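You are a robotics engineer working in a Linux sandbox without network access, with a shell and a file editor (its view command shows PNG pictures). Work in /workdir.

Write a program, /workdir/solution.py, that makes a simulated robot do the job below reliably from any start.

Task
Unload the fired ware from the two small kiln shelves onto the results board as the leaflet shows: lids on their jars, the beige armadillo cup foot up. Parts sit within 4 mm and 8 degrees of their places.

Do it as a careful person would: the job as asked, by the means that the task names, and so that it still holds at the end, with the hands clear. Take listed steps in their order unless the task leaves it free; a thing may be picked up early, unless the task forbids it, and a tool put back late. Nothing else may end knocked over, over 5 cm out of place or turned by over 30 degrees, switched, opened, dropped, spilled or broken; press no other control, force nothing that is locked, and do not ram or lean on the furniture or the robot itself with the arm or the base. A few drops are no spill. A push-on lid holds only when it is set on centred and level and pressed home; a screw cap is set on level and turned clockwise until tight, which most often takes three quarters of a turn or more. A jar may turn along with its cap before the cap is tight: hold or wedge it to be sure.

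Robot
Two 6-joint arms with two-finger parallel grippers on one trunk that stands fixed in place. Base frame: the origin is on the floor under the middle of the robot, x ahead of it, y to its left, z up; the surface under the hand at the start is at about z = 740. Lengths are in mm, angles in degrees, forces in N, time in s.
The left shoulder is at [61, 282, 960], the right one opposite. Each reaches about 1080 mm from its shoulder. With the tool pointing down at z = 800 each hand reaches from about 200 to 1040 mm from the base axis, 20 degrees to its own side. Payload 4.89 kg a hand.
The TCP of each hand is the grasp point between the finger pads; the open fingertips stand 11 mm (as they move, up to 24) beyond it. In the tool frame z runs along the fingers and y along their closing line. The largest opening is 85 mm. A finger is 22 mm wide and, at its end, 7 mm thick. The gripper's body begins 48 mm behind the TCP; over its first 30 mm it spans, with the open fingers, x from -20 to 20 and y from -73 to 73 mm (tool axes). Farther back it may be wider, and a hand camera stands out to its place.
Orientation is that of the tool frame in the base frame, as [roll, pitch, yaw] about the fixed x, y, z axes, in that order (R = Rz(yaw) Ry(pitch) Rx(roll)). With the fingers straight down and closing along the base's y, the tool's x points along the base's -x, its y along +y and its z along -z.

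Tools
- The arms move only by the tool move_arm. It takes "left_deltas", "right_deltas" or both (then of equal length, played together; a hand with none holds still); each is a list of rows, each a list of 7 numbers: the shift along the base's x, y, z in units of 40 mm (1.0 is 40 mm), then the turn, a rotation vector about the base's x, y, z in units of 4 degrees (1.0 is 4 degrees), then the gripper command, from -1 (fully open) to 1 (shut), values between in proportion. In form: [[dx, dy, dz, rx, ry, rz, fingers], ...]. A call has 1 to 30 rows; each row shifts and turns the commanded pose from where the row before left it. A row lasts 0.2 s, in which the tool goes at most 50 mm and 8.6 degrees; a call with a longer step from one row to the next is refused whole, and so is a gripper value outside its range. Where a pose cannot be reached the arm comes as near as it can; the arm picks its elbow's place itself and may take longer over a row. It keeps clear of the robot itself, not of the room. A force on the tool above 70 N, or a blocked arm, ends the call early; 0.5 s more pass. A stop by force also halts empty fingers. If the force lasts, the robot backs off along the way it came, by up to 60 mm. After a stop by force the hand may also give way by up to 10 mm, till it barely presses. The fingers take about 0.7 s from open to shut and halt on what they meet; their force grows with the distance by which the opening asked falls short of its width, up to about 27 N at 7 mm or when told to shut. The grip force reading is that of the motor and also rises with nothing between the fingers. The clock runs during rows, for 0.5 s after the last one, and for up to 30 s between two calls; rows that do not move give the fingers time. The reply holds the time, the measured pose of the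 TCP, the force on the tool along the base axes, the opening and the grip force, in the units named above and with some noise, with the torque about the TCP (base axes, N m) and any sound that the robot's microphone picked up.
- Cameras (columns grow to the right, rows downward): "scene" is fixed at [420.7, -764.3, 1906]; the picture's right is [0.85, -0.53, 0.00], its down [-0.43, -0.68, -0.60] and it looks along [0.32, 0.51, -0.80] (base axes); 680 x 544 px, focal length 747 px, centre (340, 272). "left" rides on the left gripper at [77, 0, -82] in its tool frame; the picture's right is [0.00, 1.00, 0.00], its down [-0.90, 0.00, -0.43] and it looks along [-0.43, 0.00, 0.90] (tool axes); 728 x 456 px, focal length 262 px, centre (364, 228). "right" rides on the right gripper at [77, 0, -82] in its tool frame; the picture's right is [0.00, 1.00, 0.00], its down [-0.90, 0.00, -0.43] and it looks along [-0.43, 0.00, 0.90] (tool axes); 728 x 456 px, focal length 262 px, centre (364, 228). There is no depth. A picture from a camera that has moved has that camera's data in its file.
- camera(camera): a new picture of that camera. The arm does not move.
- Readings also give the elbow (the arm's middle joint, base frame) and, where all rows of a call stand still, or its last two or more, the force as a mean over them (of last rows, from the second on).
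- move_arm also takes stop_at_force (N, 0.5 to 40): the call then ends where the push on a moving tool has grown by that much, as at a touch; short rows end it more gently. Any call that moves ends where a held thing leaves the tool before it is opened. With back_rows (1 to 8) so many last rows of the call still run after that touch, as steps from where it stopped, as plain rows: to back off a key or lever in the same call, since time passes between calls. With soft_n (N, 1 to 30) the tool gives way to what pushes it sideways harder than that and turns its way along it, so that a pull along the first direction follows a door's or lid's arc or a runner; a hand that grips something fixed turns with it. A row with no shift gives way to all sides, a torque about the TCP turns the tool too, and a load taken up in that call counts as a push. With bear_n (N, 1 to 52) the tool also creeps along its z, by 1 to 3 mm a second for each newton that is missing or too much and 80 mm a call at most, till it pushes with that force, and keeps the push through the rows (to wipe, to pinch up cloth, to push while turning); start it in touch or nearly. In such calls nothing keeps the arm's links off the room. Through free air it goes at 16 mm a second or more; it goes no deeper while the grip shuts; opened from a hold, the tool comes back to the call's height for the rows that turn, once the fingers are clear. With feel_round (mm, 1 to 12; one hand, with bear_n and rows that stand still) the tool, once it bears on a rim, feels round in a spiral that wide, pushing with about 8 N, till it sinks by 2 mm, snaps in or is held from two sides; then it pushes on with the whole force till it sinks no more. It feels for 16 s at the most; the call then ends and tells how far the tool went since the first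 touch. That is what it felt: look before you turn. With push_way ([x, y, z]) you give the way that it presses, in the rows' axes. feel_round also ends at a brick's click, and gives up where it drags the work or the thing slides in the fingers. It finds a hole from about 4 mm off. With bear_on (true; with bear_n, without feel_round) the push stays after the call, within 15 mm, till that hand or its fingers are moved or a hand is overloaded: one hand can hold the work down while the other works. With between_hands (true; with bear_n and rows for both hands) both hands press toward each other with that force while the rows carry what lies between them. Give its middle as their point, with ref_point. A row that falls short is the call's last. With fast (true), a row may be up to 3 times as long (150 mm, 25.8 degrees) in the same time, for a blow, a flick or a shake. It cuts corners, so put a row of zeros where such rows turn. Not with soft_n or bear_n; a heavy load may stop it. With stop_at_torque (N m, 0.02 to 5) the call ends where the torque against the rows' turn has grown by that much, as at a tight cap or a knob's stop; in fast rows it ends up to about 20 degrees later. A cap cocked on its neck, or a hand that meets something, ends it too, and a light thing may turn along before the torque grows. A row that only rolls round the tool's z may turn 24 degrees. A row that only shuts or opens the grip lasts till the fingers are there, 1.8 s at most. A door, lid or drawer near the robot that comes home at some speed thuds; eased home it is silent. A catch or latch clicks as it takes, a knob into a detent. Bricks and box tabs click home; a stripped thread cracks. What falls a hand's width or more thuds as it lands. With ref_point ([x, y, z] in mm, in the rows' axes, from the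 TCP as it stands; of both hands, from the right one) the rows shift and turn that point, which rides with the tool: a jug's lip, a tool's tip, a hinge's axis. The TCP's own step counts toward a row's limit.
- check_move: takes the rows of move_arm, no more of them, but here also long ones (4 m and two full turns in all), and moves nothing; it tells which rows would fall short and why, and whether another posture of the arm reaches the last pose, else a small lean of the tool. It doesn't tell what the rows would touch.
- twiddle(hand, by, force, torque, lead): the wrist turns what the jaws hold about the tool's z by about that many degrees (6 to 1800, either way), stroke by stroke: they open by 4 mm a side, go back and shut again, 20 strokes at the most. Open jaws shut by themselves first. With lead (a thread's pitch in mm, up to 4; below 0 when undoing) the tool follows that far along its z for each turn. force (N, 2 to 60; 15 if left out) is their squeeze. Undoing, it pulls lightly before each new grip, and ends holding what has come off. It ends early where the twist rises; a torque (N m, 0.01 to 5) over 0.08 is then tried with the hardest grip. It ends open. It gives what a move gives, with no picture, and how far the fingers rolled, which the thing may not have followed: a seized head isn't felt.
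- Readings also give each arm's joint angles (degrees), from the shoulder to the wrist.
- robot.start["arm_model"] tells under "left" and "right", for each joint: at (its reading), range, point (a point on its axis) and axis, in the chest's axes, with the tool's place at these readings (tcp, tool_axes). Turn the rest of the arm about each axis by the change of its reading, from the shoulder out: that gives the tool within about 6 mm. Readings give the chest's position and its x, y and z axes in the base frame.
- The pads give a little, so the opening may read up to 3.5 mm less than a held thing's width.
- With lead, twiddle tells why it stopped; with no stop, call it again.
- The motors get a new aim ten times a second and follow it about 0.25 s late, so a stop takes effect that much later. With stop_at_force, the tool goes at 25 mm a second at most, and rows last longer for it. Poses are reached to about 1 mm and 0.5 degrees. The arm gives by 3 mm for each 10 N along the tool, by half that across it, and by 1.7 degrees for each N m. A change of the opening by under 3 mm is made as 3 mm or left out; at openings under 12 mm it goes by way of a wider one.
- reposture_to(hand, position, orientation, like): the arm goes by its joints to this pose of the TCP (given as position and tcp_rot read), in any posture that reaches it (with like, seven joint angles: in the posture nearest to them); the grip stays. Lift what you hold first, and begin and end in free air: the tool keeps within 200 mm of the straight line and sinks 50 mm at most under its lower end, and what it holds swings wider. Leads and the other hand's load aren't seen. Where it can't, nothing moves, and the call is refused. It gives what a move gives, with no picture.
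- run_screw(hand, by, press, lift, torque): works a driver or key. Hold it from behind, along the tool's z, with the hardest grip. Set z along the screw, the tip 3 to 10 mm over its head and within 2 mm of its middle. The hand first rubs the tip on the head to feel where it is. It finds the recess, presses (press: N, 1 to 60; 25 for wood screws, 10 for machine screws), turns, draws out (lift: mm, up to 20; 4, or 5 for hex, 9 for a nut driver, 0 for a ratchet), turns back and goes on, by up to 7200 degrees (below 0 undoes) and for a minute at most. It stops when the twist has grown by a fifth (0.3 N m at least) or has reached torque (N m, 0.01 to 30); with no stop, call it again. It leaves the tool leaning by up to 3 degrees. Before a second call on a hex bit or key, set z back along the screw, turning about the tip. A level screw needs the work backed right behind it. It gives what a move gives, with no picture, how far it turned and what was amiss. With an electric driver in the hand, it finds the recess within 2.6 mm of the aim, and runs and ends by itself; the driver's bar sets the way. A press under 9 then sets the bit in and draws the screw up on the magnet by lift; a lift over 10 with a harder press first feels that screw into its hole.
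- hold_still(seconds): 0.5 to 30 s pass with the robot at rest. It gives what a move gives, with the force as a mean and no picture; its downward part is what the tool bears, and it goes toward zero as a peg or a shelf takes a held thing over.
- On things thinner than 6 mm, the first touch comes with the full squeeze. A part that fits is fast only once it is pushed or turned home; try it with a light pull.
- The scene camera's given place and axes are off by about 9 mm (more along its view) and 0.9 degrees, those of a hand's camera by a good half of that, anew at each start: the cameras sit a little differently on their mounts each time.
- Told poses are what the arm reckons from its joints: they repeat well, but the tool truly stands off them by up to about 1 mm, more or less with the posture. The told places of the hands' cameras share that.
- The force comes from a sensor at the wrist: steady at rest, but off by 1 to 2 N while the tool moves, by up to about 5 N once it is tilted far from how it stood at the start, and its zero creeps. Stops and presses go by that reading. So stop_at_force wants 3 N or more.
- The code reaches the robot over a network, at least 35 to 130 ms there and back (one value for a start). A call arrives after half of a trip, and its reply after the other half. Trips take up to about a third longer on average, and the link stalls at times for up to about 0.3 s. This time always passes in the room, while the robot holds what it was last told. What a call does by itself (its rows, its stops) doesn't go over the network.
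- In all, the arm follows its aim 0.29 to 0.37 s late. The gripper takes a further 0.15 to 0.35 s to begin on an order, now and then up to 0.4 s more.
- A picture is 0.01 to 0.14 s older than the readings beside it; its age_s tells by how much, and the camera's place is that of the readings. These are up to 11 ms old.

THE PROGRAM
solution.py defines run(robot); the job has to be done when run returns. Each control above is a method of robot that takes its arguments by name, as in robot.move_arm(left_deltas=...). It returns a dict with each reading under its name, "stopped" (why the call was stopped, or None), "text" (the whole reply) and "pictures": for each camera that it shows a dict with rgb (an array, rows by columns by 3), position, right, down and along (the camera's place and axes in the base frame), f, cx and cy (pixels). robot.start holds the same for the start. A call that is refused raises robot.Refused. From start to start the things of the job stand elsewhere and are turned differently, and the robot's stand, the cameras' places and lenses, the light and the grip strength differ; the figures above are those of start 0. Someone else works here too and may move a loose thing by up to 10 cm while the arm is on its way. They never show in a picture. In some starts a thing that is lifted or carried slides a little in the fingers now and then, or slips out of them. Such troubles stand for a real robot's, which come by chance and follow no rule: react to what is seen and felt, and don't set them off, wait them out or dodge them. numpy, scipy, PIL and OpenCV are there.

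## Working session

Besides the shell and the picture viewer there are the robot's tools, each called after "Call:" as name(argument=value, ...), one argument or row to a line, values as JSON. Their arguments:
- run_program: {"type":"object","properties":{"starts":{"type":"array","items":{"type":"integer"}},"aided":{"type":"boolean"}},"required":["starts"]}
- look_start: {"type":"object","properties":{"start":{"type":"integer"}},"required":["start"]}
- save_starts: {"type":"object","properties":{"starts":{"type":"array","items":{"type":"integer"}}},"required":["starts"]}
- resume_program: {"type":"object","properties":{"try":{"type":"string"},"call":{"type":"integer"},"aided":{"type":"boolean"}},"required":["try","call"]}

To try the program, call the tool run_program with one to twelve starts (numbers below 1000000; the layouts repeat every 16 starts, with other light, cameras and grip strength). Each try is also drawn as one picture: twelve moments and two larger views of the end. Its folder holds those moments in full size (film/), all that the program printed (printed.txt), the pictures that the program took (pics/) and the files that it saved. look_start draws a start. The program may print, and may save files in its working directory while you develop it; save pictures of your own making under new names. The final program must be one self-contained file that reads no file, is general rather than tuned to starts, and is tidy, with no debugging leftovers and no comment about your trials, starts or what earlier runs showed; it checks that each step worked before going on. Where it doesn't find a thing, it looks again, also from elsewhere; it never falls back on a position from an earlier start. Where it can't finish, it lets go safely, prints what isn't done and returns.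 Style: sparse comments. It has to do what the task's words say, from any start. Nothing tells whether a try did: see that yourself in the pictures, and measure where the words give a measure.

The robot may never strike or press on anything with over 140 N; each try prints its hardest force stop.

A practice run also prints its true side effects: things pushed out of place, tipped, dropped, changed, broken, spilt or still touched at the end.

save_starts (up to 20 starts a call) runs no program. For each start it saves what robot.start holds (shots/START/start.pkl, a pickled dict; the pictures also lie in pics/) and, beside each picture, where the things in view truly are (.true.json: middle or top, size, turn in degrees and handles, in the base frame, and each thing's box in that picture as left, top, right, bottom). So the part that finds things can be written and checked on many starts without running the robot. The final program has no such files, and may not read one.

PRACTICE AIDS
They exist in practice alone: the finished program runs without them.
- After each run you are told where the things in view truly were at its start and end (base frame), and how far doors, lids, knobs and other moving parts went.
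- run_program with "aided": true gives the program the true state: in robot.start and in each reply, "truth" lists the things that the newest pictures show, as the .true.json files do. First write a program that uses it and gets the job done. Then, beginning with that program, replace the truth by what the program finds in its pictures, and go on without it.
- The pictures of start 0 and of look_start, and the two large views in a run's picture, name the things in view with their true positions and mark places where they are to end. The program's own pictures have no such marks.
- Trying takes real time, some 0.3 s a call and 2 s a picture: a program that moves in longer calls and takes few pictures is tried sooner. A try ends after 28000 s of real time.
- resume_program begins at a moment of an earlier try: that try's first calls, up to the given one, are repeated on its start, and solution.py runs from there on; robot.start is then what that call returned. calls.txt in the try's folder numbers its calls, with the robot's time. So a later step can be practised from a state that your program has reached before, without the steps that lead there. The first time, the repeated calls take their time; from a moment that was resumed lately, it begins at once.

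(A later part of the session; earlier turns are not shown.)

```bash
cd /workdir; cat src/30_view.py src/35_find.py
```

```text
CAMERA_LEAN = 25.44
CAMERA = (np.array([77.0, 0.0, -82.0]), turn([0, -CAMERA_LEAN, 0]) @ yawed(90))
TINT_AXES = np.array([[1, -1, 0], [1, 1, -2], [1, 1, 1]]) / [[2 ** 0.5], [6 ** 0.5], [3]]
BOARD_COLOUR = np.array([0.74, 0.57, 0.39])


def tip_length(width):
    return np.sqrt(57.5 ** 2 - (width / 2 - 5.5) ** 2) - 33


def gripper_blocks(width):
    """Convex blocks of the gripper in the tool frame, each with four corners at either end."""
    y, z = width / 2, tip_length(width)
    knuckle = np.interp(width, [0, 85], [50, 69])
    spans = [((11, y, y + 7.5, z), (11, y, y + 14, z - 9)),
             ((11, y, y + 14, z - 9), (11, y, y + 16, z - 37)),
             ((13, y, y + 16, z - 37), (19, y, y + 32, z - 46)),
             ((19, y, y + 32, z - 46), (19, 6, knuckle, -78))]
    blocks = []
    for side in (1, -1):
        for ends in spans:
            blocks.append([[(sx * x, side * b, h) for sx in (-1, 1) for b in (inner, outer)]
                           for x, inner, outer, h in ends])
    blocks.append([[(sx * x, sy * b, h) for sx in (-1, 1) for sy in (-1, 1)]
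                   for x, b, h in ((30, 18, -62), (37, 30, -80))])
    return np.array(blocks, float)


@lru_cache(None)
def gripper_cloud(width):
    """Points on the gripper, its camera and the wrist behind it, in the tool frame."""
    camera = [[(x, y, z) for x in (40, 108) for y in (-32, 32)] for z in (-62, -120)]
    clouds = [[(42 * np.cos(a), 42 * np.sin(a), z) for a in np.arange(20) * np.pi / 10 for z in range(-200, -79, 12)]]
    for block in [*gripper_blocks(width), np.array(camera, float)]:
        corners = block.reshape(2, 2, 2, 3)
        spacing = 4 if block[..., 2].max() > -5 else 8
        sizes = [norm(np.diff(corners, axis=k)).max() for k in range(3)]
        shares = grid(*[np.linspace(0, 1, int(size / spacing) + 2) for size in sizes])
        weights = [np.c_[1 - share, share] for share in shares[(shares % 1 == 0).any(1)].T]
        clouds.append(np.einsum("ni,nj,nk,ijkd->nd", *weights, corners))
    return np.vstack(clouds)


class View:
    """A picture from a hand's camera, placed by the hand's pose and the camera's mount."""

    def __init__(self, picture, tool, mount, width, white=np.full(3, 200.0)):
        self.tool, self.width, self.white = tool, width, white
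        self.focal = picture["f"]
        self.centre = np.array([picture["cx"], picture["cy"]]) - 0.5
        self.rgb = cv2.GaussianBlur(picture["rgb"].astype(np.float32), (0, 0), 0.7)
        self.tone = 16 * np.sqrt(self.rgb + 4)
        dx, dy = (cv2.Sobel(self.tone, cv2.CV_32F, a, 1 - a, scale=0.125) for a in (1, 0))
        xx, yy, xy = ((a * b).sum(2) for a, b in ((dx, dx), (dy, dy), (dx, dy)))
        tensor = cv2.GaussianBlur(np.dstack([xx - yy, 2 * xy, xx + yy]), (0, 0), 0.6)
        self.grains = {0.0: tensor[..., :2] / (tensor[..., 2:] + 30)}
        self.mount_at(mount)

    def mount_at(self, mount):
        self.eye, self.axes = compose(self.tool, mount)
        self.free = np.ones(self.rgb.shape[:2], np.uint8)
        for block in gripper_blocks(self.width):
            self.cover(self.free, apply(self.tool, block.reshape(-1, 3)), 5)

    def project(self, points):
        local = (points - self.eye) @ self.axes
        return local[..., :2] / np.maximum(local[..., 2:], 1) * self.focal + self.centre

    def cover(self, mask, points, margin):
        hull = cv2.convexHull(np.clip(self.project(points), -3000, 3000).round().astype(np.int32))
        cv2.fillConvexPoly(mask, hull, 0)
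        cv2.polylines(mask, [hull], True, 0, 2 * margin)

    @staticmethod
    def sample(image, pixels, how=cv2.INTER_LINEAR):
        flat = pixels.reshape(-1, 2).astype(np.float32)
        rows = np.pad(flat, ((0, 512 - len(flat) % 512), (0, 0))).reshape(-1, 512, 2)
        values = cv2.remap(image, rows, None, how).reshape(rows.size // 2, -1)[:len(flat)]
        return values.reshape(pixels.shape[:-1] + image.shape[2:])

    def open_at(self, pixels, mask):
        inside = (abs(pixels - self.centre) < self.centre - 4).all(-1)
        return inside & (self.sample(mask, pixels, cv2.INTER_NEAREST) > 0)

    def colours(self, points, mask):
        pixels = self.project(points)
        return self.sample(self.rgb, pixels)[self.open_at(pixels, mask)]

    def tints(self, points, mask):
        """Red against green, yellow against blue, and brightness, as logarithms of the share of white."""
        return np.log(self.colours(points, mask) / self.white + 0.04) @ TINT_AXES.T

    def trace(self, points, tangents):
        """Pixels of edge points, and the edges' normals there."""
        pixels = self.project(points)
        along = self.project(points + 0.1 * tangents) - pixels
        along /= norm(along)[..., None] + 1e-9
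        return pixels, along[..., ::-1] * [1, -1]

    def agreement(self, pixels, normals, blur):
        """From -1 to 1: how far the picture has an edge of that direction at each pixel."""
        x, y = normals[..., 0], normals[..., 1]
        if blur not in self.grains:
            self.grains[blur] = cv2.GaussianBlur(self.grains[0.0], (0, 0), blur)
        grain = self.sample(self.grains[blur], pixels)
        return grain[..., 0] * (x * x - y * y) + grain[..., 1] * 2 * x * y

    def snap(self, points, tangents, reach, mask):
        """Edge points that show, their misses in pixels, and the misses' slopes by position."""
        pixels, normals = self.trace(points, tangents)
        steps = np.arange(-reach - 0.5, reach + 0.6, 0.25)
        line = pixels[:, None] + normals[:, None] * steps[:, None]
        along = (normals[:, ::-1] * [-1, 1])[:, None]
        tone = sum(self.sample(self.tone, line + k * along) for k in (-1, 0, 1)) / 3
        rise = norm(tone[:, 4:] - tone[:, :-4])
        peak = np.zeros(rise.shape, bool)
        peak[:, 1:-1] = (rise[:, 1:-1] >= rise[:, :-2]) & (rise[:, 1:-1] > rise[:, 2:]) & (rise[:, 1:-1] > 3.5)
        best = (peak * np.sqrt(rise) * np.exp(-(steps[2:-2] / reach) ** 2)).argmax(1)
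        good = peak.any(1) & self.open_at(pixels, mask)
        local = (points - self.eye) @ self.axes
        slope = np.c_[normals, -(normals * local[:, :2]).sum(1) / local[:, 2]] * self.focal / local[:, 2:]
        return points[good], steps[2:-2][best][good], (slope @ self.axes.T)[good]


def edges_at(shape, pose, view):
    points, tangents = shape.edges(apply(inverse(pose), view.eye))
    return apply(pose, points), tangents @ pose[1].T


def motion_slopes(points, slopes, about):
    return np.c_[slopes, np.radians(np.cross(points - about, slopes))]


def moved(pose, step, about):
    axes = turn(step[3:])
    return about + axes @ (pose[0] - about) + step[:3], axes @ pose[1]


def robust_step(rows, misses, scale, spread, drift):
    """A least-squares step that discounts stray edges and keeps the total drift within its spread."""
    step = np.zeros(len(spread))
    for _ in range(4):
        weights = 1 / (1 + ((misses - rows @ step) / scale) ** 2) / scale ** 2 / 4
        step = np.linalg.solve((rows.T * weights) @ rows + np.diag(spread ** -2.0),
                               (rows.T * weights) @ misses - drift / spread ** 2)
    return step


def fit(shape, pose, sights, spread, reaches=(3, 2, 1.5, 1.5), frame=np.eye(3)):
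    """Refines a pose against (view, mask) pairs; spread is its freedom along and about the frame's axes."""
    drift, spread = np.zeros(6), np.array(spread, float)
    into = np.kron(np.eye(2), frame)
    for reach in reaches:
        about = apply(pose, shape.middle)
        found = [view.snap(*edges_at(shape, pose, view), reach, mask) for view, mask in sights]
        points, misses, slopes = (np.concatenate(column) for column in zip(*found))
        step = robust_step(motion_slopes(points, slopes, about) @ into, misses, reach / 3, spread, drift)
        drift += step
        pose = moved(pose, into @ step, about)
    return pose


def scan(shape, pose, sights, offsets=np.zeros((1, 3)), blur=0.0):
    """How well the edges in (view, mask) pairs agree with the shape, at the pose shifted by each offset."""
    agreed, shown, total = 0, 0, 1
    for view, mask in sights:
        points, tangents = edges_at(shape, pose, view)
        every = 1 + len(points) * (len(offsets) > 1) // 110
        points, tangents = points[::every], tangents[::every]
        pixels = view.project(points + offsets[:, None])
        free = view.open_at(pixels, mask)
        agreed += (view.agreement(pixels, view.trace(points, tangents)[1], blur) * free).sum(1)
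        shown += free.sum(1)
        total += len(points)
    return agreed / np.maximum(shown, 0.4 * total)


def share_shown(shape, pose, view, mask):
    return view.open_at(view.project(edges_at(shape, pose, view)[0]), mask).mean()


def find_plate(plate, sights, centre, span, yaws):
    """The best level pose of a plate within the span round a centre, and its score."""
    offsets = grid(*[np.arange(-span, span + 1, 6)] * 2, [0])
    scores = np.array([scan(plate, (centre, yawed(yaw)), sights, offsets, 2.5) for yaw in yaws])
    found = []
    for k in np.argsort(-scores.max(1))[:4]:
        pose = centre + offsets[scores[k].argmax()], yawed(yaws[k])
        pose = fit(plate, pose, sights, [10, 10, 4, 1e-3, 1e-3, 4], (6, 4, 3, 2, 1.5))
        found.append((scan(plate, pose, sights)[0], pose))
    return max(found, key=lambda pair: pair[0])


def calibrate(board, views):
    """Fits the board's pose and the cameras' mounts together to views of the board, listed by hand."""
    spread = np.array([20, 20, 0.03, 0.01, 0.01, 5] + [4, 4, 6, 0.5, 0.5, 0.5] * len(views))
    board = np.r_[board[0][:2], BOARD_TOP], board[1]
    drift, mounts = np.zeros(len(spread)), dict.fromkeys(views, CAMERA)
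    for reach in (14, 10, 7, 5, 3, 2, 1.5, 1.5):
        rows, misses = [], []
        for k, hand in enumerate(views):
            for view in views[hand]:
                points, miss, slopes = view.snap(*edges_at(BOARD, board, view), reach, view.free)
                row = np.zeros((len(miss), len(spread)))
                row[:, :6] = motion_slopes(points, slopes, board[0])
                row[:, 6 * k + 6:6 * k + 12] = -motion_slopes(points, slopes, view.eye) @ np.kron(np.eye(2), view.axes)
                rows.append(row)
                misses.append(miss)
        step = robust_step(np.vstack(rows), np.concatenate(misses), reach / 3, spread, drift)
        drift += step
        board = moved(board, step[:6], board[0])
        for hand, change in zip(views, step[6:].reshape(-1, 6)):
            mounts[hand] = compose(mounts[hand], (change[:3], turn(change[3:])))
            for view in views[hand]:
                view.mount_at(mounts[hand])
    return board, mounts
```

```bash
cd /workdir; cat src/40_arm.py src/50_scene.py
```

```text
STILL = [0.0] * 6


def posture(hand, tool):
    """For tool poses: the arm's stretch, the wrist's roll and bend, and the middles of the wrist's housings."""
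    position, axes = tool
    base = np.array([60, 420 * SIDE[hand], 960])
    wrist = position - 242 * axes[..., 2]
    out = wrist - base
    heading = np.arctan2(out[..., 1], out[..., 0]) + SIDE[hand] * np.arcsin(133.3 / np.maximum(norm(out[..., :2]), 134))
    across = np.stack([-np.sin(heading), np.cos(heading), 0 * heading], -1)
    link = np.cross(axes[..., 2], across)
    bend = norm(link)
    link /= bend[..., None] + 1e-9
    knuckle = wrist - 100 * link
    forearm = knuckle + SIDE[hand] * 133.3 * across
    roll = np.degrees(np.arctan2(-(axes[..., 1] * link).sum(-1), -(axes[..., 0] * link).sum(-1)))
    return norm(forearm - base), roll, bend, np.stack([wrist, knuckle, forearm], -2)


def between(hand, start, end, shares):
    """Poses on the straight way between two, rolling the way round that keeps the wrist inside its range."""
    lean = swing(start[1][:, 2], end[1][:, 2])
    twist = yaw_of((turn(lean) @ start[1]).T @ end[1])

    def along(part):
        axes = turn(np.outer(part, lean)) @ start[1] @ turn(np.outer(part, UP * twist))
        return start[0] + np.outer(part, end[0] - start[0]), axes

    rolls = posture(hand, along(np.linspace(0, 1, 24)))[1]
    twist += 360 * round((np.unwrap(rolls, period=360)[-1] - rolls[-1]) / 360)
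    return along(shares), np.hypot(norm(lean), twist)


def viewpoint(point, heading, lean, distance):
    """The tool pose from which the camera has the point clear above the fingers."""
    axes = attitude(heading, lean)
    sight = CAMERA[1] @ turn([16, 0, 0]) @ UP
    return point - axes @ (CAMERA[0] + distance * sight), axes


class Arm:
    """One arm with its gripper and camera. Both arms share the newest readings."""

    def __init__(self, robot, hand, readings):
        self.robot, self.hand, self.readings = robot, hand, readings
        self.side = SIDE[hand]
        self.mount, self.white = CAMERA, np.full(3, 200.0)
        self.opening = 85.0
        self.rest = np.array([620.0, 400 * self.side, 1020]), attitude(25 * self.side, 20)

    def read(self, name):
        return np.array(self.readings[f"{self.hand}_{name}"], float)

    @property
    def tool(self):
        return self.read("position"), Rotation.from_euler("xyz", self.read("tcp_rot"), degrees=True).as_matrix()

    @property
    def width(self):
        return float(self.read("gripper_width"))

    def look(self):
        picture = self.robot.camera(camera=self.hand)["pictures"][self.hand]
        return View(picture, self.tool, self.mount, self.width, self.white)

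    def play(self, rows, **options):
        """Plays rows of shifts and turns; tells why they were stopped, if they were."""
        fingers = float(np.clip(1 - self.opening / 42.5, -1, 1))
        for k in range(0, len(rows), 30):
            deltas = [[float(value) for value in row] + [fingers] for row in rows[k:k + 30]]
            self.readings.update(self.robot.move_arm(**{self.hand + "_deltas": deltas}, **options))
            if self.readings["stopped"]:
                return self.readings["stopped"]
        return None

    def rows_through(self, poses, step):
        rows = []
        for start, end in zip([self.tool] + poses, poses):
            angle = between(self.hand, start, end, [1.0])[1]
            count = int(np.ceil(max(norm(end[0] - start[0]) / step, angle / 8.2, 1e-3)))
            if count == 1 and end is not poses[-1] and norm(end[0] - start[0]) + angle < 1:
                shares = np.array([0, 1.0])
            else:
                shares = np.r_[0, np.arange(count) + 0.5, count] / count
            positions, axes = between(self.hand, start, end, shares)[0]
            turns = turn_of(axes[1:] @ axes[:-1].transpose(0, 2, 1))
            rows += np.c_[np.diff(positions, axis=0) / 40, turns / 4].tolist() + [STILL]
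        return rows

    def go(self, *poses, step=45):
        stopped = self.play(self.rows_through(list(poses), step))
        position, axes = self.tool
        if stopped or norm(position - poses[-1][0]) > 4 or norm(turn_of(axes @ poses[-1][1].T)) > 3:
            raise Trouble(f"the {self.hand} hand did not arrive ({stopped or 'it fell short'})")

    def feel(self, pose, force):
        """Goes slowly to the pose; tells whether it met something on the way."""
        return bool(self.play(self.rows_through([pose], 5)[:-1], stop_at_force=force))

    def set_fingers(self, opening):
        self.opening = opening
        self.play([STILL] * 3)


FOUND = 0.45
CONE_TINT = np.array([0.04, 0.15, -0.2])
CONE_POINTS = np.vstack([np.linspace(PACK.extras[k], PACK.extras[k + 1], 5) for k in (0, 1, 3, 4, 5, 7, 8)])


def standing_spread(shape):
    return [4, 4, 0.05, 0.05, 0.05, 6 if shape is PACK else 0.05]


def cones_first(pose, sights):
    """Of the pack's two ways round, the one in which its pale cones show where they should."""
    def paleness(way):
        tints = np.vstack([view.tints(apply(way, CONE_POINTS), mask) for view, mask in sights])
        return np.exp(-0.5 * norm((tints - CONE_TINT) / [0.05, 0.07, 0.3]) ** 2).sum()

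    ways = [pose, (pose[0], pose[1] @ yawed(180))]
    note("paleness", [(round(yaw_of(way[1])), round(paleness(way), 1)) for way in ways])
    return max(ways, key=paleness)


class Part:
    def __init__(self, name, shape, tint, place):
        self.name, self.shape, self.tint, self.place = name, shape, np.array(tint), place
        self.rests = None
        self.arm = self.grip = None

    @property
    def pose(self):
        return self.rests if self.arm is None else compose(self.arm.tool, self.grip)

    @property
    def middle(self):
        return apply(self.pose, self.shape.middle)

    def strangeness(self, pose, sights, shade):
        """How unlike this part's colour the pictures are at the pose, in standard deviations."""
        tints = np.vstack([view.tints(apply(pose, self.shape.glazed(apply(inverse(pose), view.eye))), mask)
                           for view, mask in sights])
        if len(tints) < 5:
            return 3.0
        miss, depth = np.median(tints, 0) - self.tint, norm(self.tint[:2])
        hue = self.tint[:2] / depth
        spread = np.array([0.05 + 0.2 * depth, 0.035, max(shade, 0.5 * (self.shape is JAR))])
        return norm(np.array([miss[:2] @ hue, miss[0] * hue[1] - miss[1] * hue[0], miss[2]]) / spread)

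    def match(self, pose, sights, shade=0.25):
        """How well the pictures show this part at the pose, by its edges and its colour."""
        penalty = np.interp(self.strangeness(pose, sights, shade), [0, 1.5, 7], [0, 0.03, 0.45])
        return scan(self.shape, pose, sights)[0] - penalty


class Relief:
    """The heights of everything on the table, grown by several margins."""

    CORNER, CELL, SIZE = np.array([300.0, -900.0]), 2.0, (500, 900)
    MARGINS = (2, 4, 6, 10, 14)

    def __init__(self, plates, clouds):
        ground = np.full(self.SIZE, TABLE_TOP, np.float32)
        for half, pose, top in plates:
            corners = apply(pose, np.array([(-1, -1, 0), (1, -1, 0), (1, 1, 0), (-1, 1, 0)]) * np.r_[half, 0])
            cv2.fillConvexPoly(ground, np.column_stack(self.cells(corners)[::-1]).astype(np.int32), top)
        ware = np.zeros(self.SIZE, np.float32)
        for cloud in clouds:
            np.maximum.at(ware, self.cells(cloud), cloud[:, 2])
        self.layers = []
        for margin in self.MARGINS:
            disc = cv2.getStructuringElement(cv2.MORPH_ELLIPSE, (margin + 1,) * 2)
            self.layers.append(np.maximum(cv2.dilate(ground, disc) + 2, cv2.dilate(ware, disc) + margin))

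    @classmethod
    def cells(cls, points):
        index = np.clip((points[..., :2] - cls.CORNER) / cls.CELL + 0.5, 0, np.array(cls.SIZE) - 1).astype(int)
        return index[..., 0], index[..., 1]

    def lifts(self, clouds):
        """For each margin, how far each cloud of points has to rise to keep it."""
        cells = np.ravel_multi_index(self.cells(clouds), self.SIZE)
        return np.array([(layer.take(cells) - clouds[..., 2]).max(-1) for layer in self.layers])


class Scene:
    """What is known about the board, the shelves and the ware."""

    def __init__(self):
        self.board, self.shelves = None, []
        self.parts = {entry[0]: Part(*entry) for entry in WARE}

    def standing(self):
        return [part for part in self.parts.values() if part.rests is not None]

    def lost(self):
        return [part for part in self.parts.values() if part.pose is None]

    def relief(self, without=None):
        plates = [(BOARD.half, self.board, BOARD_TOP)] + [(SHELF.half + 3, pose, SHELF_TOP) for pose in self.shelves]
        peg = np.array([yawed(a) @ [r, 0, PEG_HEIGHT] for a in range(0, 360, 20) for r in (0, 3.5, PEG_RADIUS)])
        clouds = [apply(self.board, peg + [u, v, 0]) for u, v in PEGS]
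        return Relief(plates, clouds + [apply(part.pose, part.shape.cloud) for part in self.standing()
                                        if part is not without])

    def ground(self, points):
        heights = np.full(len(points), TABLE_TOP)
        for plate, pose, top in [(BOARD, self.board, BOARD_TOP)] + [(SHELF, pose, SHELF_TOP) for pose in self.shelves]:
            heights[(abs(apply(inverse(pose), points)[:, :2]) < plate.half + 2).all(1)] = top
        return heights

    def goal(self, part):
        if isinstance(part.place, str):
            return self.parts[part.place].pose[0] + UP * LID_SEAT, self.board[1]
        return compose(self.board, (np.array(part.place, float), turn([180 * (part.name in FOOT_UP), 0, 0])))

    def sight(self, view, part=None):
        """The view with the mask of its pixels in which no other part stands in front of this one."""
        mask = view.free.copy()
        depth = np.inf if part is None else norm(part.middle - view.eye)
        for other in self.parts.values():
            if other is not part and other.pose is not None and norm(other.middle - view.eye) < depth:
                if (other.middle - view.eye) @ view.axes[:, 2] > 45:
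                    view.cover(mask, apply(other.pose, other.shape.hull), 3)
        return view, mask

    def move_board(self, pose):
        """Takes a new pose of the board; what stands on it goes along."""
        pose = np.r_[pose[0][:2], BOARD_TOP], yawed(yaw_of(pose[1]))
        for part in self.standing():
            on_board = compose(inverse(self.board), part.pose)
            if (abs(on_board[0][:2]) < BOARD.half).all():
                part.rests = compose(pose, on_board)
        self.board = pose

    def follow_board(self, view):
        """Refines the board's pose; tells whether the view agrees with it."""
        sight = self.sight(view)
        shown = share_shown(BOARD, self.board, *sight)
        if shown < 0.1:
            return True
        pose = fit(BOARD, self.board, [sight], [1.5, 1.5, 0.01, 0.001, 0.001, 0.3], (4, 2.5, 1.5))
        score = scan(BOARD, pose, [sight])[0] * max(1, 0.4 / shown)
        note("board %.2f shown %.2f" % (score, shown), pose[0] - self.board[0])
        if score > 0.4:
            self.move_board(pose)
        return score > 0.4

    def refit(self, part, view, spread, span=8):
        """The pose of a standing part near the one known, and how well the view shows it there."""
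        sights = [self.sight(view, part)]
        offsets = grid(*[np.arange(-span, span + 1, 2)] * 2, [0])
        scores = scan(part.shape, part.pose, sights, offsets, 1.0) - 0.004 * norm(offsets)
        pose = fit(part.shape, shifted(part.pose, offsets[scores.argmax()]), sights, spread)
        return pose, part.match(pose, sights, shade=0.8)

    def check_others(self, view, but=None):
        """Counts as lost those parts that the view should show clearly and does not."""
        for part in self.standing():
            if part is not but and norm(part.middle - view.eye) < 380 and view.eye[2] - part.middle[2] > 80:
                if share_shown(part.shape, part.pose, *self.sight(view, part)) > 0.75:
                    score = self.refit(part, view, standing_spread(part.shape), 4)[1]
                    score < 0.45 and note("weak", part.name, "%.2f" % score)
                    if score < 0.25:
                        part.rests = None

    def follow_grip(self, part, view):
        """Finds how a held part lies in the fingers; tells how well the view shows it."""
        shape, sights, axes = part.shape, [(view, view.free)], view.tool[1]
        offsets = grid(np.arange(-15, 16, 1.5), [0], np.arange(-15, 16, 1.5))
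        pivot = apply(view.tool, UP * 12)
        options = []
        for angle in range(-45, 46, 5):
            pose = moved(part.pose, np.r_[0, 0, 0, axes[:, 1] * angle], pivot)
            scores = scan(shape, pose, sights, offsets @ axes.T, 1.5) - 0.004 * norm(offsets) - 0.002 * abs(angle)
            options.append((scores.max(), shifted(pose, axes @ offsets[scores.argmax()])))
        options.sort(key=lambda option: -option[0])
        poses = [fit(shape, pose, sights, [3, 1, 3, 2, 4, 2], (5, 3, 2, 2), axes) for _, pose in options[:3]]
        scores = [scan(shape, pose, sights)[0] for pose in poses]
        best = poses[int(np.argmax(scores))]
        note("grip %.2f" % max(scores), (apply(best, shape.middle) - part.middle) @ axes,
             swing(part.pose[1][:, 2], best[1][:, 2]) @ axes)
        return max(scores)

    def hunt(self, spots, views):
        """Looks for the lost parts among the spots on the ground."""
        spots = np.c_[spots[:, :2], self.ground(spots)]
        blocks = np.unique(spots[:, :2] // 60, axis=0, return_inverse=True)[1].ravel()
        for least in (0.6, FOUND):
            sights = [self.sight(view) for view in views]
            found = []
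            for shape in dict.fromkeys(part.shape for part in self.lost()):
                rests = [yawed(a) for a in range(0, 180, 10)] if shape is PACK else [np.eye(3)]
                peaks = []
                for block in range(blocks.max() + 1):
                    here = spots[blocks == block]
                    centre = here.mean(0)
                    for axes in rests:
                        scores = scan(shape, (centre, axes), sights, here - centre, 1.0)
                        peaks.append((scores.max(), here[scores.argmax()], axes))
                peaks.sort(key=lambda peak: -peak[0])
                for _, position, axes in peaks[:10]:
                    pose = fit(shape, (position, axes), sights, standing_spread(shape))
                    found += [(part.match(pose, sights), part, pose) for part in self.lost() if part.shape is shape]
            for score, part, pose in sorted(found, key=lambda entry: -entry[0]):
                middle = apply(pose, part.shape.middle)
                free = all(norm(middle - other.middle) > part.shape.radius + other.shape.radius - 8
                           for other in self.standing())
                score > 0.35 and free and part.pose is None and note("   hunt", part.name, "%.2f" % score, pose[0], free, part.pose is None)
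                if score > least and part.pose is None and free:
                    part.rests = cones_first(pose, sights) if part.shape is PACK else pose
```

```bash
cd /workdir; cat src/60_plan.py src/70_job.py; cat dev/rec.py dev/lib.py dev/replay.py
```

```text
PLAY = 13.0
BALL = np.array([60 * turn([0, tilt, 0])[:, 2] @ yawed(a) for tilt in (110, 135, 160) for a in range(0, 360, 40)])

# Tool poses in a part's frame that differ only by a turn about the part's axis.
Grasps = namedtuple("Grasps", "lean width poses cost")


@lru_cache(None)
def grasps_of(shape):
    headings = (0, 180) if shape is PACK else range(0, 360, 6)
    spins = np.zeros((len(headings), 3)), np.array([yawed(heading) for heading in headings])
    result = []
    for grip in shape.grips:
        for lean in range(-175, 181, 5):
            sin, cos = np.sin(np.radians(lean)), np.cos(np.radians(lean))
            room = grip.height - grip.low if cos > 0 else grip.high - grip.height
            depth, aside = grip.depth, 0.0
            if abs(cos) > 0.5 and room < 20:
                aside = min(5, 14 * abs(sin))
                depth = min(depth, (room - (11 - aside) * abs(sin)) / abs(cos))
            if depth > 1.5:
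                axes = attitude(0, lean)
                position = UP * grip.height + axes @ [aside * np.sign(sin * cos), 0, depth - tip_length(grip.width)]
                result.append(Grasps(lean, grip.width, compose(spins, (position, axes)), 0.7 * max(0, 4.5 - depth)))
    return result


def body_of(hand, tools, cloud):
    housings = posture(hand, tools)[3]
    return np.hstack([apply(tools, cloud), (housings[:, :, None] + BALL).reshape(len(housings), -1, 3)])


def rate(hand, tools, opening, relief, most_lean=70):
    """The cost of tool poses that are reached from above; infinite for those out of reach or in the way of things."""
    stretch, roll, bend, _ = posture(hand, tools)
    stretch = np.maximum(stretch, posture(hand, shifted(tools, UP * np.maximum(930 - tools[0][:, 2:], 20)))[0])
    lean = np.degrees(np.arccos(np.clip(-tools[1][:, 2, 2], -1, 1))) * np.where(tools[1][:, 2, 0] < -0.01, -1, 1)
    cost = (np.maximum(stretch - 775, 0) / 15 + abs(roll + 140 * SIDE[hand]) / 150 + np.maximum(abs(roll) - 155, 0) / 15
            + abs(lean - 15) / 15 + np.clip(-lean / 10, 0, 2) + 3 * np.maximum(0.7 - bend, 0))
    usable = (stretch < 808) & (abs(roll) < 168) & (bend > 0.45) & (abs(lean) <= most_lean)
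    cost[~usable] = np.inf
    if usable.any():
        kept = (relief.lifts(body_of(hand, one_of(tools, usable), gripper_cloud(round(opening)))) <= 0).sum(0)
        cost[usable] += np.array([np.inf, 7, 3, 1.2, 0.4, 0])[kept]
    return cost


Transfer = namedtuple("Transfer", "cost hand grasp width")
NO_TRANSFER = Transfer(np.inf, None, None, None)


def costs_at(hand, shape, pose, relief):
    """For a part at this pose, the cost of each grasp."""
    return [rate(hand, compose(pose, grasps.poses), grasps.width + PLAY, relief) for grasps in grasps_of(shape)]


def best_transfer(hand, shape, at_start, at_end):
    best = NO_TRANSFER
    for grasps, start, end in zip(grasps_of(shape), at_start, at_end):
        costs = start + (end if shape is PACK else end.min()) + grasps.cost
        if costs.min() < best.cost:
            best = Transfer(costs.min(), hand, one_of(grasps.poses, costs.argmin()), grasps.width)
    return best


def best_landing(part, target, relief, most_lean=70):
    """The cheapest tool pose that has the held part at the target, and its cost."""
    spins = [0] if part.shape is PACK else range(0, 360, 4)
    poses = np.tile(target[0], (len(spins), 1)), np.array([target[1] @ yawed(spin) for spin in spins])
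    tools = compose(poses, inverse(part.grip))
    costs = rate(part.arm.hand, tools, part.arm.width + PLAY, relief, most_lean)
    return one_of(tools, costs.argmin()), costs.min()


Meeting = namedtuple("Meeting", "cost giver grasp width")


def best_meeting(hand, shape, grip, width, onward, centre, relief):
    """Where the hand that has this grip holds a part out, and how the other takes it from the far end.

    onward has the other hand's cost of going on from each set of grasps.
    """
    giver = cKDTree(apply(inverse(grip), np.vstack([gripper_cloud(round(width + more)) for more in (0, PLAY)])))
    options = []
    for grasps, later in zip(grasps_of(shape), onward):
        if np.isfinite(later) and 20 <= min(abs(grasps.lean), 180 - abs(grasps.lean)) <= 35:
            clouds = apply(grasps.poses, gripper_cloud(round(grasps.width + PLAY))[::2])
            clear = giver.query(clouds, distance_upper_bound=12)[0].min(1) > 11
            options.append((grasps, later + grasps.cost + np.where(clear, 0, np.inf)))
    count = len(options[0][1]) if options else 0
    spins = np.zeros((count, 3)), np.array([yawed(360 * k / count) for k in range(count)])
    best = Meeting(np.inf, None, None, None)
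    for height, heading, rise in grid([60, 80, 100, 130], [60, 75, 90, 105, 120], [-15, 0, 15]):
        if height / 12 > best.cost or not options:
            break
        toward = -np.sign(grip[1][2, 2]) * SIDE[hand]
        axes = yawed(heading * toward) @ turn([0, 90 + rise, 0])
        pose = centre + UP * height - axes @ shape.middle, axes
        tools = compose(compose(pose, spins), inverse(grip))
        giving = rate(hand, tools, width + PLAY, relief, 85) + height / 12
        for grasps, later in options:
            taking = rate(OTHER[hand], compose(pose, grasps.poses), grasps.width + PLAY, relief, 85)
            costs = giving[:, None] + later + taking[np.add.outer(range(count), range(count)) % count]
            spin, way = np.unravel_index(costs.argmin(), costs.shape)
            if costs[spin, way] < best.cost:
                best = Meeting(costs[spin, way], one_of(tools, spin), one_of(grasps.poses, way), grasps.width)
    return best


CRUISE = 858.0
DETOUR = 3.0


class Job:
    def __init__(self, robot):
        readings = dict(robot.start)
        self.arms = {hand: Arm(robot, hand, readings) for hand in SIDE}
        self.scene = Scene()

    # Moving about

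    def park(self, arm):
        if norm(arm.tool[0] - arm.rest[0]) > 10:
            self.travel(arm, arm.rest)

    def travel(self, arm, end, alone=True):
        """Goes up, across above everything on the way, and down."""
        if alone and end is not arm.rest:
            self.park(self.arms[OTHER[arm.hand]])
        start = arm.tool
        loads = [apply(part.grip, part.shape.hull) for part in self.scene.parts.values() if part.arm is arm]
        cloud = np.vstack([gripper_cloud(round(arm.width if loads else max(arm.width, arm.opening))), *loads])
        path = between(arm.hand, start, end, np.linspace(0, 1, 20 + int(norm(end[0] - start[0]) / 10)))[0]
        body = body_of(arm.hand, path, cloud)
        lifts = CRUISE - body[..., 2].min(1)
        if self.scene.board is not None:
            lifts = np.maximum(lifts, self.scene.relief().lifts(body)[-1])
        height = (path[0][:, 2] + lifts).max()
        arm.go(*[shifted(pose, UP * max(0, height - pose[0][2])) for pose in (start, end)], end,
               step=36 if loads else 46)

    def view_from(self, arm, tool):
        """A picture from this pose, or from as near to it as the arm reaches."""
        inward = (arm.rest[0] - [300, 0, 0] - tool[0]) * [1, 1, 0]
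        while posture(arm.hand, tool)[0] > 795:
            tool = shifted(tool, 10 * inward / norm(inward))
        turns = [moved(tool, np.r_[0, 0, 0, 0, 0, angle], tool[0]) for angle in (0, 10, -10, 20, -20, 30, -30)]
        self.travel(arm, next((pose for pose in turns if abs(posture(arm.hand, pose)[1]) < 166
                               and posture(arm.hand, pose)[0] < 805), tool))
        return arm.look()

    # Finding things

    def find_board(self):
        for hand, x, y, z in [("right", 700, 150, 1030), ("left", 700, 150, 1030), ("right", 800, 50, 1060),
                              ("left", 620, 50, 1080)]:
            arm = self.arms[hand]
            view = self.view_from(arm, (np.array([x, y * arm.side, z], float), attitude(10 * arm.side, 25)))
            score, pose = find_plate(BOARD, [self.scene.sight(view)], np.array([810, 0, BOARD_TOP]), 220,
                                     np.arange(-135, -44, 2.5))
            note("board found %.2f" % score, pose[0], yaw_of(pose[1]))
            if score > 0.5:
                return pose
        raise Trouble("the results board was not found")

    def survey(self):
        """Finds the board, sets up both cameras on it, and finds the shelves and the ware."""
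        self.park(self.arms["left"])
        board, views = self.find_board(), {}
        for hand in ("right", "left"):
            arm = self.arms[hand]
            stations = [(-40, 20, 920, 0, 25), (-10, 40, 880, 10, 10), (-20, 40, 880, 60, 0), (-40, 40, 900, 120, -15),
                        (-130, 150, 1030, 10, 25)]
            views[hand] = [self.view_from(arm, (np.array([board[0][0] + x, board[0][1] + y * arm.side, z]),
                                                attitude(heading * arm.side, lean)))
                           for x, y, z, heading, lean in stations]
        self.scene.board, mounts = calibrate(board, views)
        wood = apply(self.scene.board, grid(np.arange(-190, 191, 10), np.arange(-100, 101, 10), [0]))
        for hand, arm in self.arms.items():
            arm.mount = mounts[hand]
            arm.white = np.median(np.vstack([view.colours(wood, view.free) for view in views[hand]]), 0) / BOARD_COLOUR
            if min(scan(BOARD, self.scene.board, [(view, view.free)])[0] for view in views[hand]) < 0.4:
                raise Trouble("the cameras do not agree on the board")
        for hand in ("left", "right"):
            self.survey_shelf(self.arms[hand], views[hand][-1])

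    def survey_shelf(self, arm, view):
        centre = np.array([830, self.scene.board[0][1] + 380 * arm.side, SHELF_TOP])
        for heading in (25, 60, None):
            score, pose = find_plate(SHELF, [(view, view.free)], centre, 170, np.arange(-135, -44, 3))
            note("shelf %.2f" % score, pose[0], yaw_of(pose[1]))
            if score > 0.5 or heading is None:
                break
            view = self.view_from(arm, viewpoint(centre, heading * arm.side, 15, 420))
        views = self.look_round(arm, pose[0] if score > 0.5 else centre)
        if score > 0.5:
            pose = fit(SHELF, pose, [(view, view.free) for view in views], [5, 5, 0.01, 0.001, 0.001, 2], (5, 3, 2))
            self.scene.shelves.append(pose)
            self.scene.hunt(apply(pose, grid(np.arange(-99, 100, 3), np.arange(-150, 151, 3), [0])), views)

    def look_round(self, arm, point):
        return [self.view_from(arm, viewpoint(point + UP * 20, heading * arm.side, lean, 310))
                for heading, lean in ((30, 32), (60, 10), (90, -12))]

    def search(self, part, near):
        """Looks for a lost part, first round where it last was and then all over the table."""
        places = [pose[0] for pose in (*self.scene.shelves, self.scene.board)]
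        for place in ([] if near is None else [near]) + places:
            place = np.r_[place[:2], SHELF_TOP]
            arm = self.arms["left" if place[1] > 0 else "right"]
            spots = grid(*[np.arange(-150, 151, 3)] * 2, [0])
            views = self.look_round(arm, place)
            for view in views:
                self.scene.check_others(view)
            self.scene.hunt(place + spots[norm(spots) < 160], views)
            if part.pose is not None:
                return
        raise Trouble(f"the {part.name} was not found")

    def look(self, arm, part):
        view = arm.look()
        if part.arm is arm and self.scene.follow_grip(part, view) < 0.3:
            note("poor grip view")
        if not self.scene.follow_board(view):
            self.scene.move_board(self.find_board())
            raise Trouble("the board has moved")
        self.scene.check_others(view, part)
        return view

    # Choosing a way

    def benches(self, part, relief):
        """Free places on which a part can wait for another grasp, standing as it has to in the end."""
        spots = [compose(self.scene.board, (np.array([52.0, -80, 0]), np.eye(3)))]
        spots += [compose(pose, (np.array([u, v, SHELF_TOP - pose[0][2]]), np.eye(3)))
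                  for pose in self.scene.shelves for u, v in ((0, 0), (-60, -100), (60, -100), (-60, 90), (60, 90))]
        foot_up = part.name in FOOT_UP
        poses = [compose(spot, (UP * part.shape.height * foot_up, turn([180 * foot_up, 0, 0]))) for spot in spots]
        return [pose for pose in poses if relief.lifts(apply(pose, part.shape.hull))[2] < 5.5]

    def stations(self, part, relief, direct):
        """Places to set a part down: for each its pose, both hands' costs there and the cost of going on."""
        def costs(pose):
            return {hand: costs_at(hand, part.shape, pose, relief) for hand in SIDE}

        at_goal = costs(self.scene.goal(part))
        result = [(None, at_goal, 0.0)]
        if direct(at_goal) > DETOUR + 2:
            for pose in self.benches(part, relief):
                here = costs(pose)
                later = min(best_transfer(hand, part.shape, here[hand], at_goal[hand]).cost for hand in SIDE)
                result.append((pose, here, later + DETOUR))
        return result

    def fetch(self, part):
        """Takes a part up with a grasp that lets it be set down as it has to stand."""
        shape, relief = part.shape, self.scene.relief(part)
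        start = {hand: costs_at(hand, shape, part.pose, relief) for hand in SIDE}

        def best(end):
            return min((best_transfer(hand, shape, start[hand], end[hand]) for hand in SIDE), key=lambda way: way.cost)

        stations = self.stations(part, relief, lambda end: best(end).cost)
        way, cost = min(((best(end), best(end).cost + later) for _, end, later in stations), key=lambda pair: pair[1])
        note("way", part.name, way.hand, "%.1f %.1f" % (way.cost, cost))
        if part.pose[1][:, 2] @ self.scene.goal(part)[1][:, 2] < -0.7:
            self.turn_over(part, start, stations)
        elif np.isfinite(cost):
            self.pick(self.arms[way.hand], part, way.grasp, way.width)
        else:
            raise Trouble(f"the {part.name} cannot be grasped where it is")

    def turn_over(self, part, start, stations):
        """One hand takes the part from above and holds it out, and the other takes it from the far end."""
        shape = part.shape
        slanted = [np.zeros(1) + (0 if 30 <= min(abs(g.lean), 180 - abs(g.lean)) <= 35 else np.inf)
                   for g in grasps_of(shape)]
        way = min((best_transfer(hand, shape, start[hand], slanted) for hand in SIDE), key=lambda way: way.cost)
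        if way.hand is None:
            raise Trouble(f"the {part.name} cannot be grasped where it is")
        giver, taker = self.arms[way.hand], self.arms[OTHER[way.hand]]
        onward = np.min([[costs.min() + later for costs in end[taker.hand]] for _, end, later in stations], 0)
        self.pick(giver, part, way.grasp, way.width)
        meeting = best_meeting(giver.hand, shape, part.grip, giver.width, onward,
                               apply(self.scene.board, np.array([0.0, -60, 0])), self.scene.relief())
        if meeting.giver is None:
            raise Trouble(f"there is no room to turn the {part.name} over")
        note("meeting %.1f" % meeting.cost, meeting.giver[0], meeting.giver[1][:, 2])
        self.travel(giver, meeting.giver)
        self.scene.follow_grip(part, giver.look())
        taker.opening = meeting.width + PLAY

        def taking(back):
            tool = compose(part.pose, meeting.grasp)
            return shifted(tool, -back * tool[1][:, 2])

        self.travel(taker, taking(75), alone=False)
        for back in (40, 0):
            view = taker.look()
            mask = view.free.copy()
            pose = fit(shape, part.pose, [(view, mask)], [2, 2, 2, 2, 2, 2], (6, 4, 3, 2))
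            note("taking %.2f" % scan(shape, pose, [(view, mask)])[0], apply(pose, shape.middle) - part.middle)
            if taker.feel(taking(back), 6):
                raise Trouble("the hands touched")
        taker.set_fingers(0)
        note("taken", taker.width, taker.read("contact_force"), giver.read("contact_force"))
        if abs(taker.width - meeting.width) > 5:
            raise Trouble("the other hand missed")
        part.arm, part.grip = taker, compose(inverse(taker.tool), part.pose)
        giver.set_fingers(way.width + PLAY)
        giver.go(shifted(giver.tool, -75 * giver.tool[1][:, 2]))
        self.park(giver)

    # Picking and placing

    def pick(self, arm, part, grasp, width):
        arm.opening = width + PLAY
        tool = compose(part.pose, grasp)
        tips = apply(tool, UP * tip_length(arm.opening))[2]
        rise = UP * max(45, apply(part.pose, part.shape.hull)[:, 2].max() + 22 - tips)
        self.travel(arm, shifted(tool, rise))
        pose, score = self.scene.refit(part, self.look(arm, part), standing_spread(part.shape))
        note("pick", part.name, "%.2f" % score, pose[0], pose[0] - part.pose[0])
        drift, part.rests = norm(apply(pose, part.shape.middle) - part.middle), pose if score > FOUND else None
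        if part.rests is None or drift > 5:
            raise Trouble(f"the {part.name} is not where it was")
        tool = compose(part.pose, grasp)
        if drift > 1.5:
            arm.go(shifted(tool, rise))
        if arm.feel(tool, 5):
            arm.go(shifted(arm.tool, rise))
            raise Trouble(f"the fingers touched something on their way to the {part.name}")
        arm.set_fingers(0)
        note("width", arm.width, arm.read("contact_force"))
        if abs(arm.width - width) > 5:
            arm.set_fingers(width + PLAY)
            arm.go(shifted(arm.tool, rise))
            raise Trouble(f"the fingers missed the {part.name}")
        part.arm, part.grip, part.rests = arm, compose(inverse(arm.tool), part.pose), None
        part.grip = shifted(part.grip, -apply(part.grip, UP * part.shape.grips[0].height) * [0, 1, 0])
        self.scene.follow_grip(part, arm.look())
        arm.go(shifted(arm.tool, UP * 20), step=12)
        self.scene.follow_grip(part, arm.look())

    def set_down(self, part):
        """Sets a held part on its place, or on a bench if this grasp does not get it there."""
        arm, scene = part.arm, self.scene
        relief = scene.relief()
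        stations = self.stations(part, relief, lambda _: best_landing(part, scene.goal(part), relief)[1])
        landings = [(*best_landing(part, bench or scene.goal(part), relief), bench, later)
                    for bench, _, later in stations]
        tool, cost, bench, _ = min(landings, key=lambda landing: landing[1] + landing[3])
        note("landing", part.name, "bench" if bench else "goal", "%.1f" % cost)
        if not np.isfinite(cost):
            raise Trouble(f"the {part.name} cannot be set down as it is held")
        entry = 0 if bench else PEG_HEIGHT if part.shape is RING else RECESS_DEPTH

        def aim(rise):
            target, held = bench or scene.goal(part), compose(tool, part.grip)
            axes = target[1] if part.shape is PACK else turn(swing(held[1][:, 2], target[1][:, 2])) @ held[1]
            return compose((target[0] + UP * rise, axes), inverse(part.grip))

        def look():
            view = self.look(arm, part)
            if part.shape is LID and not bench:
                jar = scene.parts[part.place]
                pose = fit(JAR, jar.pose, [scene.sight(view, jar)], [1, 1, 0.01, 0.01, 0.01, 0.01], (3, 2, 1.5))
                note("jar", pose[0] - jar.pose[0])
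                jar.rests = pose

        bottom = apply(compose(tool, part.grip), part.shape.hull)[:, 2].min()
        self.travel(arm, aim(max(CRUISE - bottom, entry + 30)))
        look()
        for attempt in range(3):
            for _ in range(3):
                arm.go(aim(entry + 8), step=20)
                look()
                miss = norm(aim(entry + 8)[0][:2] - arm.tool[0][:2])
                if miss < 2.5:
                    break
            if miss > 0.8:
                arm.go(aim(entry + 6))
            touched = arm.feel(aim(-4), 4)
            gap = arm.tool[0][2] - aim(0)[0][2]
            note("down", touched, "gap %.1f" % gap, arm.read("contact_force"), arm.width)
            if gap < 5.5:
                break
        else:
            raise Trouble(f"the {part.name} does not go home")
        if norm(aim(0)[0][:2] - arm.tool[0][:2]) > 0.7:
            arm.go(aim(gap + 0.2))
        self.let_go(part, compose(aim(0), part.grip))
        self.inspect(arm, part, bench)

    def let_go(self, part, pose):
        arm = part.arm
        arm.set_fingers(arm.width + PLAY)
        part.arm, part.grip, part.rests = None, None, pose
        arm.go(shifted(arm.tool, UP * 55), step=20)

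    def inspect(self, arm, part, bench):
        view = self.look(arm, part)
        pose, score = self.scene.refit(part, view, [3, 3, 2, 3, 3, 3], 4)
        target = bench or self.scene.goal(part)
        miss = apply(pose, part.shape.middle) - apply(target, part.shape.middle)
        tilt = angle_between(pose[1][:, 2], target[1][:, 2])
        note("placed", part.name, "%.2f" % score, miss, "tilt %.1f" % tilt)
        part.rests = self.scene.refit(part, view, standing_spread(part.shape), 4)[0] if score > FOUND else None

    def in_place(self, part):
        if part.rests is None or (isinstance(part.place, str) and self.scene.parts[part.place].rests is None):
            return False
        goal = self.scene.goal(part)
        turned = angle_between(*[pose[1][:, 0 if part.shape is PACK else 2] for pose in (part.pose, goal)])
        return norm(part.middle - apply(goal, part.shape.middle)) < 3.5 and turned < 6

    def deliver(self, part):
        near = None
        for _ in range(8):
            if self.in_place(part):
                return
            near = near if part.pose is None else part.middle
            try:
                if part.pose is None:
                    self.search(part, near)
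                if part.arm is None:
                    self.fetch(part)
                self.set_down(part)
            except Trouble as trouble:
                print(f"{part.name}: {trouble}")
                if part.arm is not None or 'not found' in str(trouble):
                    raise

    def do(self):
        self.survey()
        for part in self.scene.parts.values():
            note("=====", part.name, self.arms["left"].readings["t"])
            self.deliver(part)
        for arm in self.arms.values():
            self.park(arm)


def run(robot):
    job = Job(robot)
    try:
        job.do()
    except Trouble as trouble:
        print("Stopped:", trouble)
    print("Not done:", [name for name, part in job.scene.parts.items() if not job.in_place(part)])


_run = run


def run(robot):
    import pickle, traceback, time
    log = []

    def slim(r):
        r = dict(r)
        if r.get('pictures'):
            r['pictures'] = {c: {**p, 'rgb': cv2.imencode('.png', p['rgb'])[1]} for c, p in r['pictures'].items()}
        return r

    class Rec:
        start, Refused = robot.start, robot.Refused

        def __getattr__(self, name):
            def call(**kw):
                r = getattr(robot, name)(**kw)
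                log.append((name, kw, slim(r)))
                if name == 'camera': print('  [%d pic %s]' % (len(log), kw['camera']))
                if r.get('stopped') and 'force on the tool changed' not in r['stopped']: print('  [%d STOP %s]' % (len(log), r['text'][:900]))
                else:
                    extra = [l for l in r.get('text', '').splitlines() if 'sound' in l.lower() or 'heard' in l.lower()]
                    if extra: print('  [%d %s]' % (len(log), extra))
                return r
            return call
    np.set_printoptions(suppress=True)
    t0 = time.time()
    try:
        _run(Rec())
    except Exception:
        traceback.print_exc(file=__import__('sys').stdout)
    print('calls', len(log), 'real', round(time.time() - t0))
    pickle.dump((slim(robot.start), log), open('log.pkl', 'wb'))
import glob,pickle,sys,time,json
for f in sorted(glob.glob('/workdir/src/*.py')): exec(compile(open(f).read(),f,'exec'))
np.set_printoptions(suppress=True,precision=2,linewidth=200)
Q=pickle.load(open('/workdir/tmp/ba_tcp.pkl','rb'))
MOUNT0={h:compose(CAMERA,(Q[h][:3],turn(Q[h][3:]))) for h in SIDE}
def toolof(p,h=None):
    h=h or p['cam']; return np.array(p['read'][h+'_position']),Rotation.from_euler('xyz',p['read'][h+'_tcp_rot'],degrees=True).as_matrix()
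def mkview(p,mount=None): return View(p,toolof(p),mount or MOUNT0[p['cam']],p['read'][p['cam']+'_gripper_width'])
def crop(v,centre,half,sc,marks=(),mask=None,gamma=.7):
    c=np.round(v.project(np.array(centre,float))).astype(int)
    A=np.float32([[sc,0,(half-c[0])*sc],[0,sc,(half-c[1])*sc]])
    im=cv2.warpAffine((255*(v.rgb/255)**gamma).astype('u1'),A,(int(2*half*sc),int(2*half*sc)),flags=cv2.INTER_CUBIC)
    if mask is not None:
        m=cv2.warpAffine(mask,A,im.shape[:2],flags=cv2.INTER_NEAREST); im[m==0,2]=np.minimum(255,im[m==0,2].astype(int)+60)
    for pts,col in marks:
        for u in v.project(pts): cv2.circle(im,tuple(np.round((u+half-c)*sc*16).astype(int).clip(-1e6,1e6).astype(int).tolist()),18,col,-1,cv2.LINE_AA,4)
    return im
def sheet(ims,n,name='m'):
    ims=list(ims); 
    while len(ims)%n: ims.append(ims[0]*0)
    cv2.imwrite(f'/workdir/tmp/{name}.png',np.vstack([np.hstack(ims[i:i+n]) for i in range(0,len(ims),n)])[...,::-1])
NAMES={'spice jar':['blue jar','black jar','amber jar'],'spice jar lid':['blue lid','black lid','amber lid'],'posy vase':['white vase','teal vase'],'armadillo cup':['green cup','rust cup','red cup','beige cup'],'draw ring':['cream ring','yellow ring','orange ring']}
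KIND={'jar':JAR,'lid':LID,'vase':VASE,'cup':CUP,'ring':RING,'pack':PACK}
LAYOUT={'left':{'blue jar':(66,110),'white vase':(-66,110),'dark ring':(0,71),'black lid':(66,24),'rust cup':(-66,24),'yellow ring':(0,-29),'red cup':(66,-72),'amber lid':(-66,-72)},
'right':{'black jar':(-66,116),'amber jar':(66,116),'teal vase':(0,71),'beige cup':(-66,22),'blue lid':(66,20),'orange ring':(0,-28),'green cup':(-66,-70),'cream ring':(66,-70),'cone pack':(0,-125)}}
def loadlog(d):
    st,log=pickle.load(open(f'/workdir/runs/{d}/log.pkl','rb'))
    return st,log
def unslim(r):
    r=dict(r)
    if r.get('pictures'): r['pictures']={c:{**p,'rgb':cv2.imdecode(p['rgb'],1)} for c,p in r['pictures'].items()}
    return r
def pic(log,n):
    return list(unslim(log[n-1][2])['pictures'].values())[0]['rgb']
exec(open('/workdir/dev/lib.py').read())
class End(Exception): pass
class Replay:
    class Refused(Exception): pass
    def __init__(s,d,upto=None):
        st,s.log=loadlog(d); s.start=unslim(st); s.n=0; s.upto=upto or len(s.log)
    def __getattr__(s,name):
        def call(**kw):
            if s.n>=s.upto: raise End
            nm,k,r=s.log[s.n]; s.n+=1
            assert nm==name,(s.n,nm,name)
            if name=='camera': note('  [%d pic]'%s.n)
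            return unslim(r)
        return call
def replay(d,upto=None,quiet=True):
    global note
    keep=note
    if quiet: note=lambda *a:None
    R=Replay(d,upto); job=Job(R)
    try: job.do()
    except End: pass
    finally: note=keep
    return job,R
def calib(d):
    "mounts and whites of a logged run, cached"
    import os
    f=f'/workdir/runs/{d}/calib.pkl'
    if not os.path.exists(f):
        job,R=replay(d,25); pickle.dump(({h:(a.mount,a.white) for h,a in job.arms.items()},job.scene.board),open(f,'wb'))
    return pickle.load(open(f,'rb'))
def viewat(d,log,n):
    h=log[n-1][1]['camera']; r=[x[2] for x in log[:n] if x[0]!='camera'][-1]; m,w=calib(d)[0][h]
    tool=np.array(r[h+'_position']),Rotation.from_euler('xyz',r[h+'_tcp_rot'],degrees=True).as_matrix()
    return View(unslim(log[n-1][2])['pictures'][h],tool,m,r[h+'_gripper_width'],w)
def overlay(v,shape,poses,half=110,sc=3,mask=None):
    cols=[(255,0,0),(0,255,0),(0,255,255)]
    return crop(v,apply(poses[0],shape.middle),half,sc,[(edges_at(shape,p,v)[0],c) for p,c in zip(poses,cols)],mask)
```

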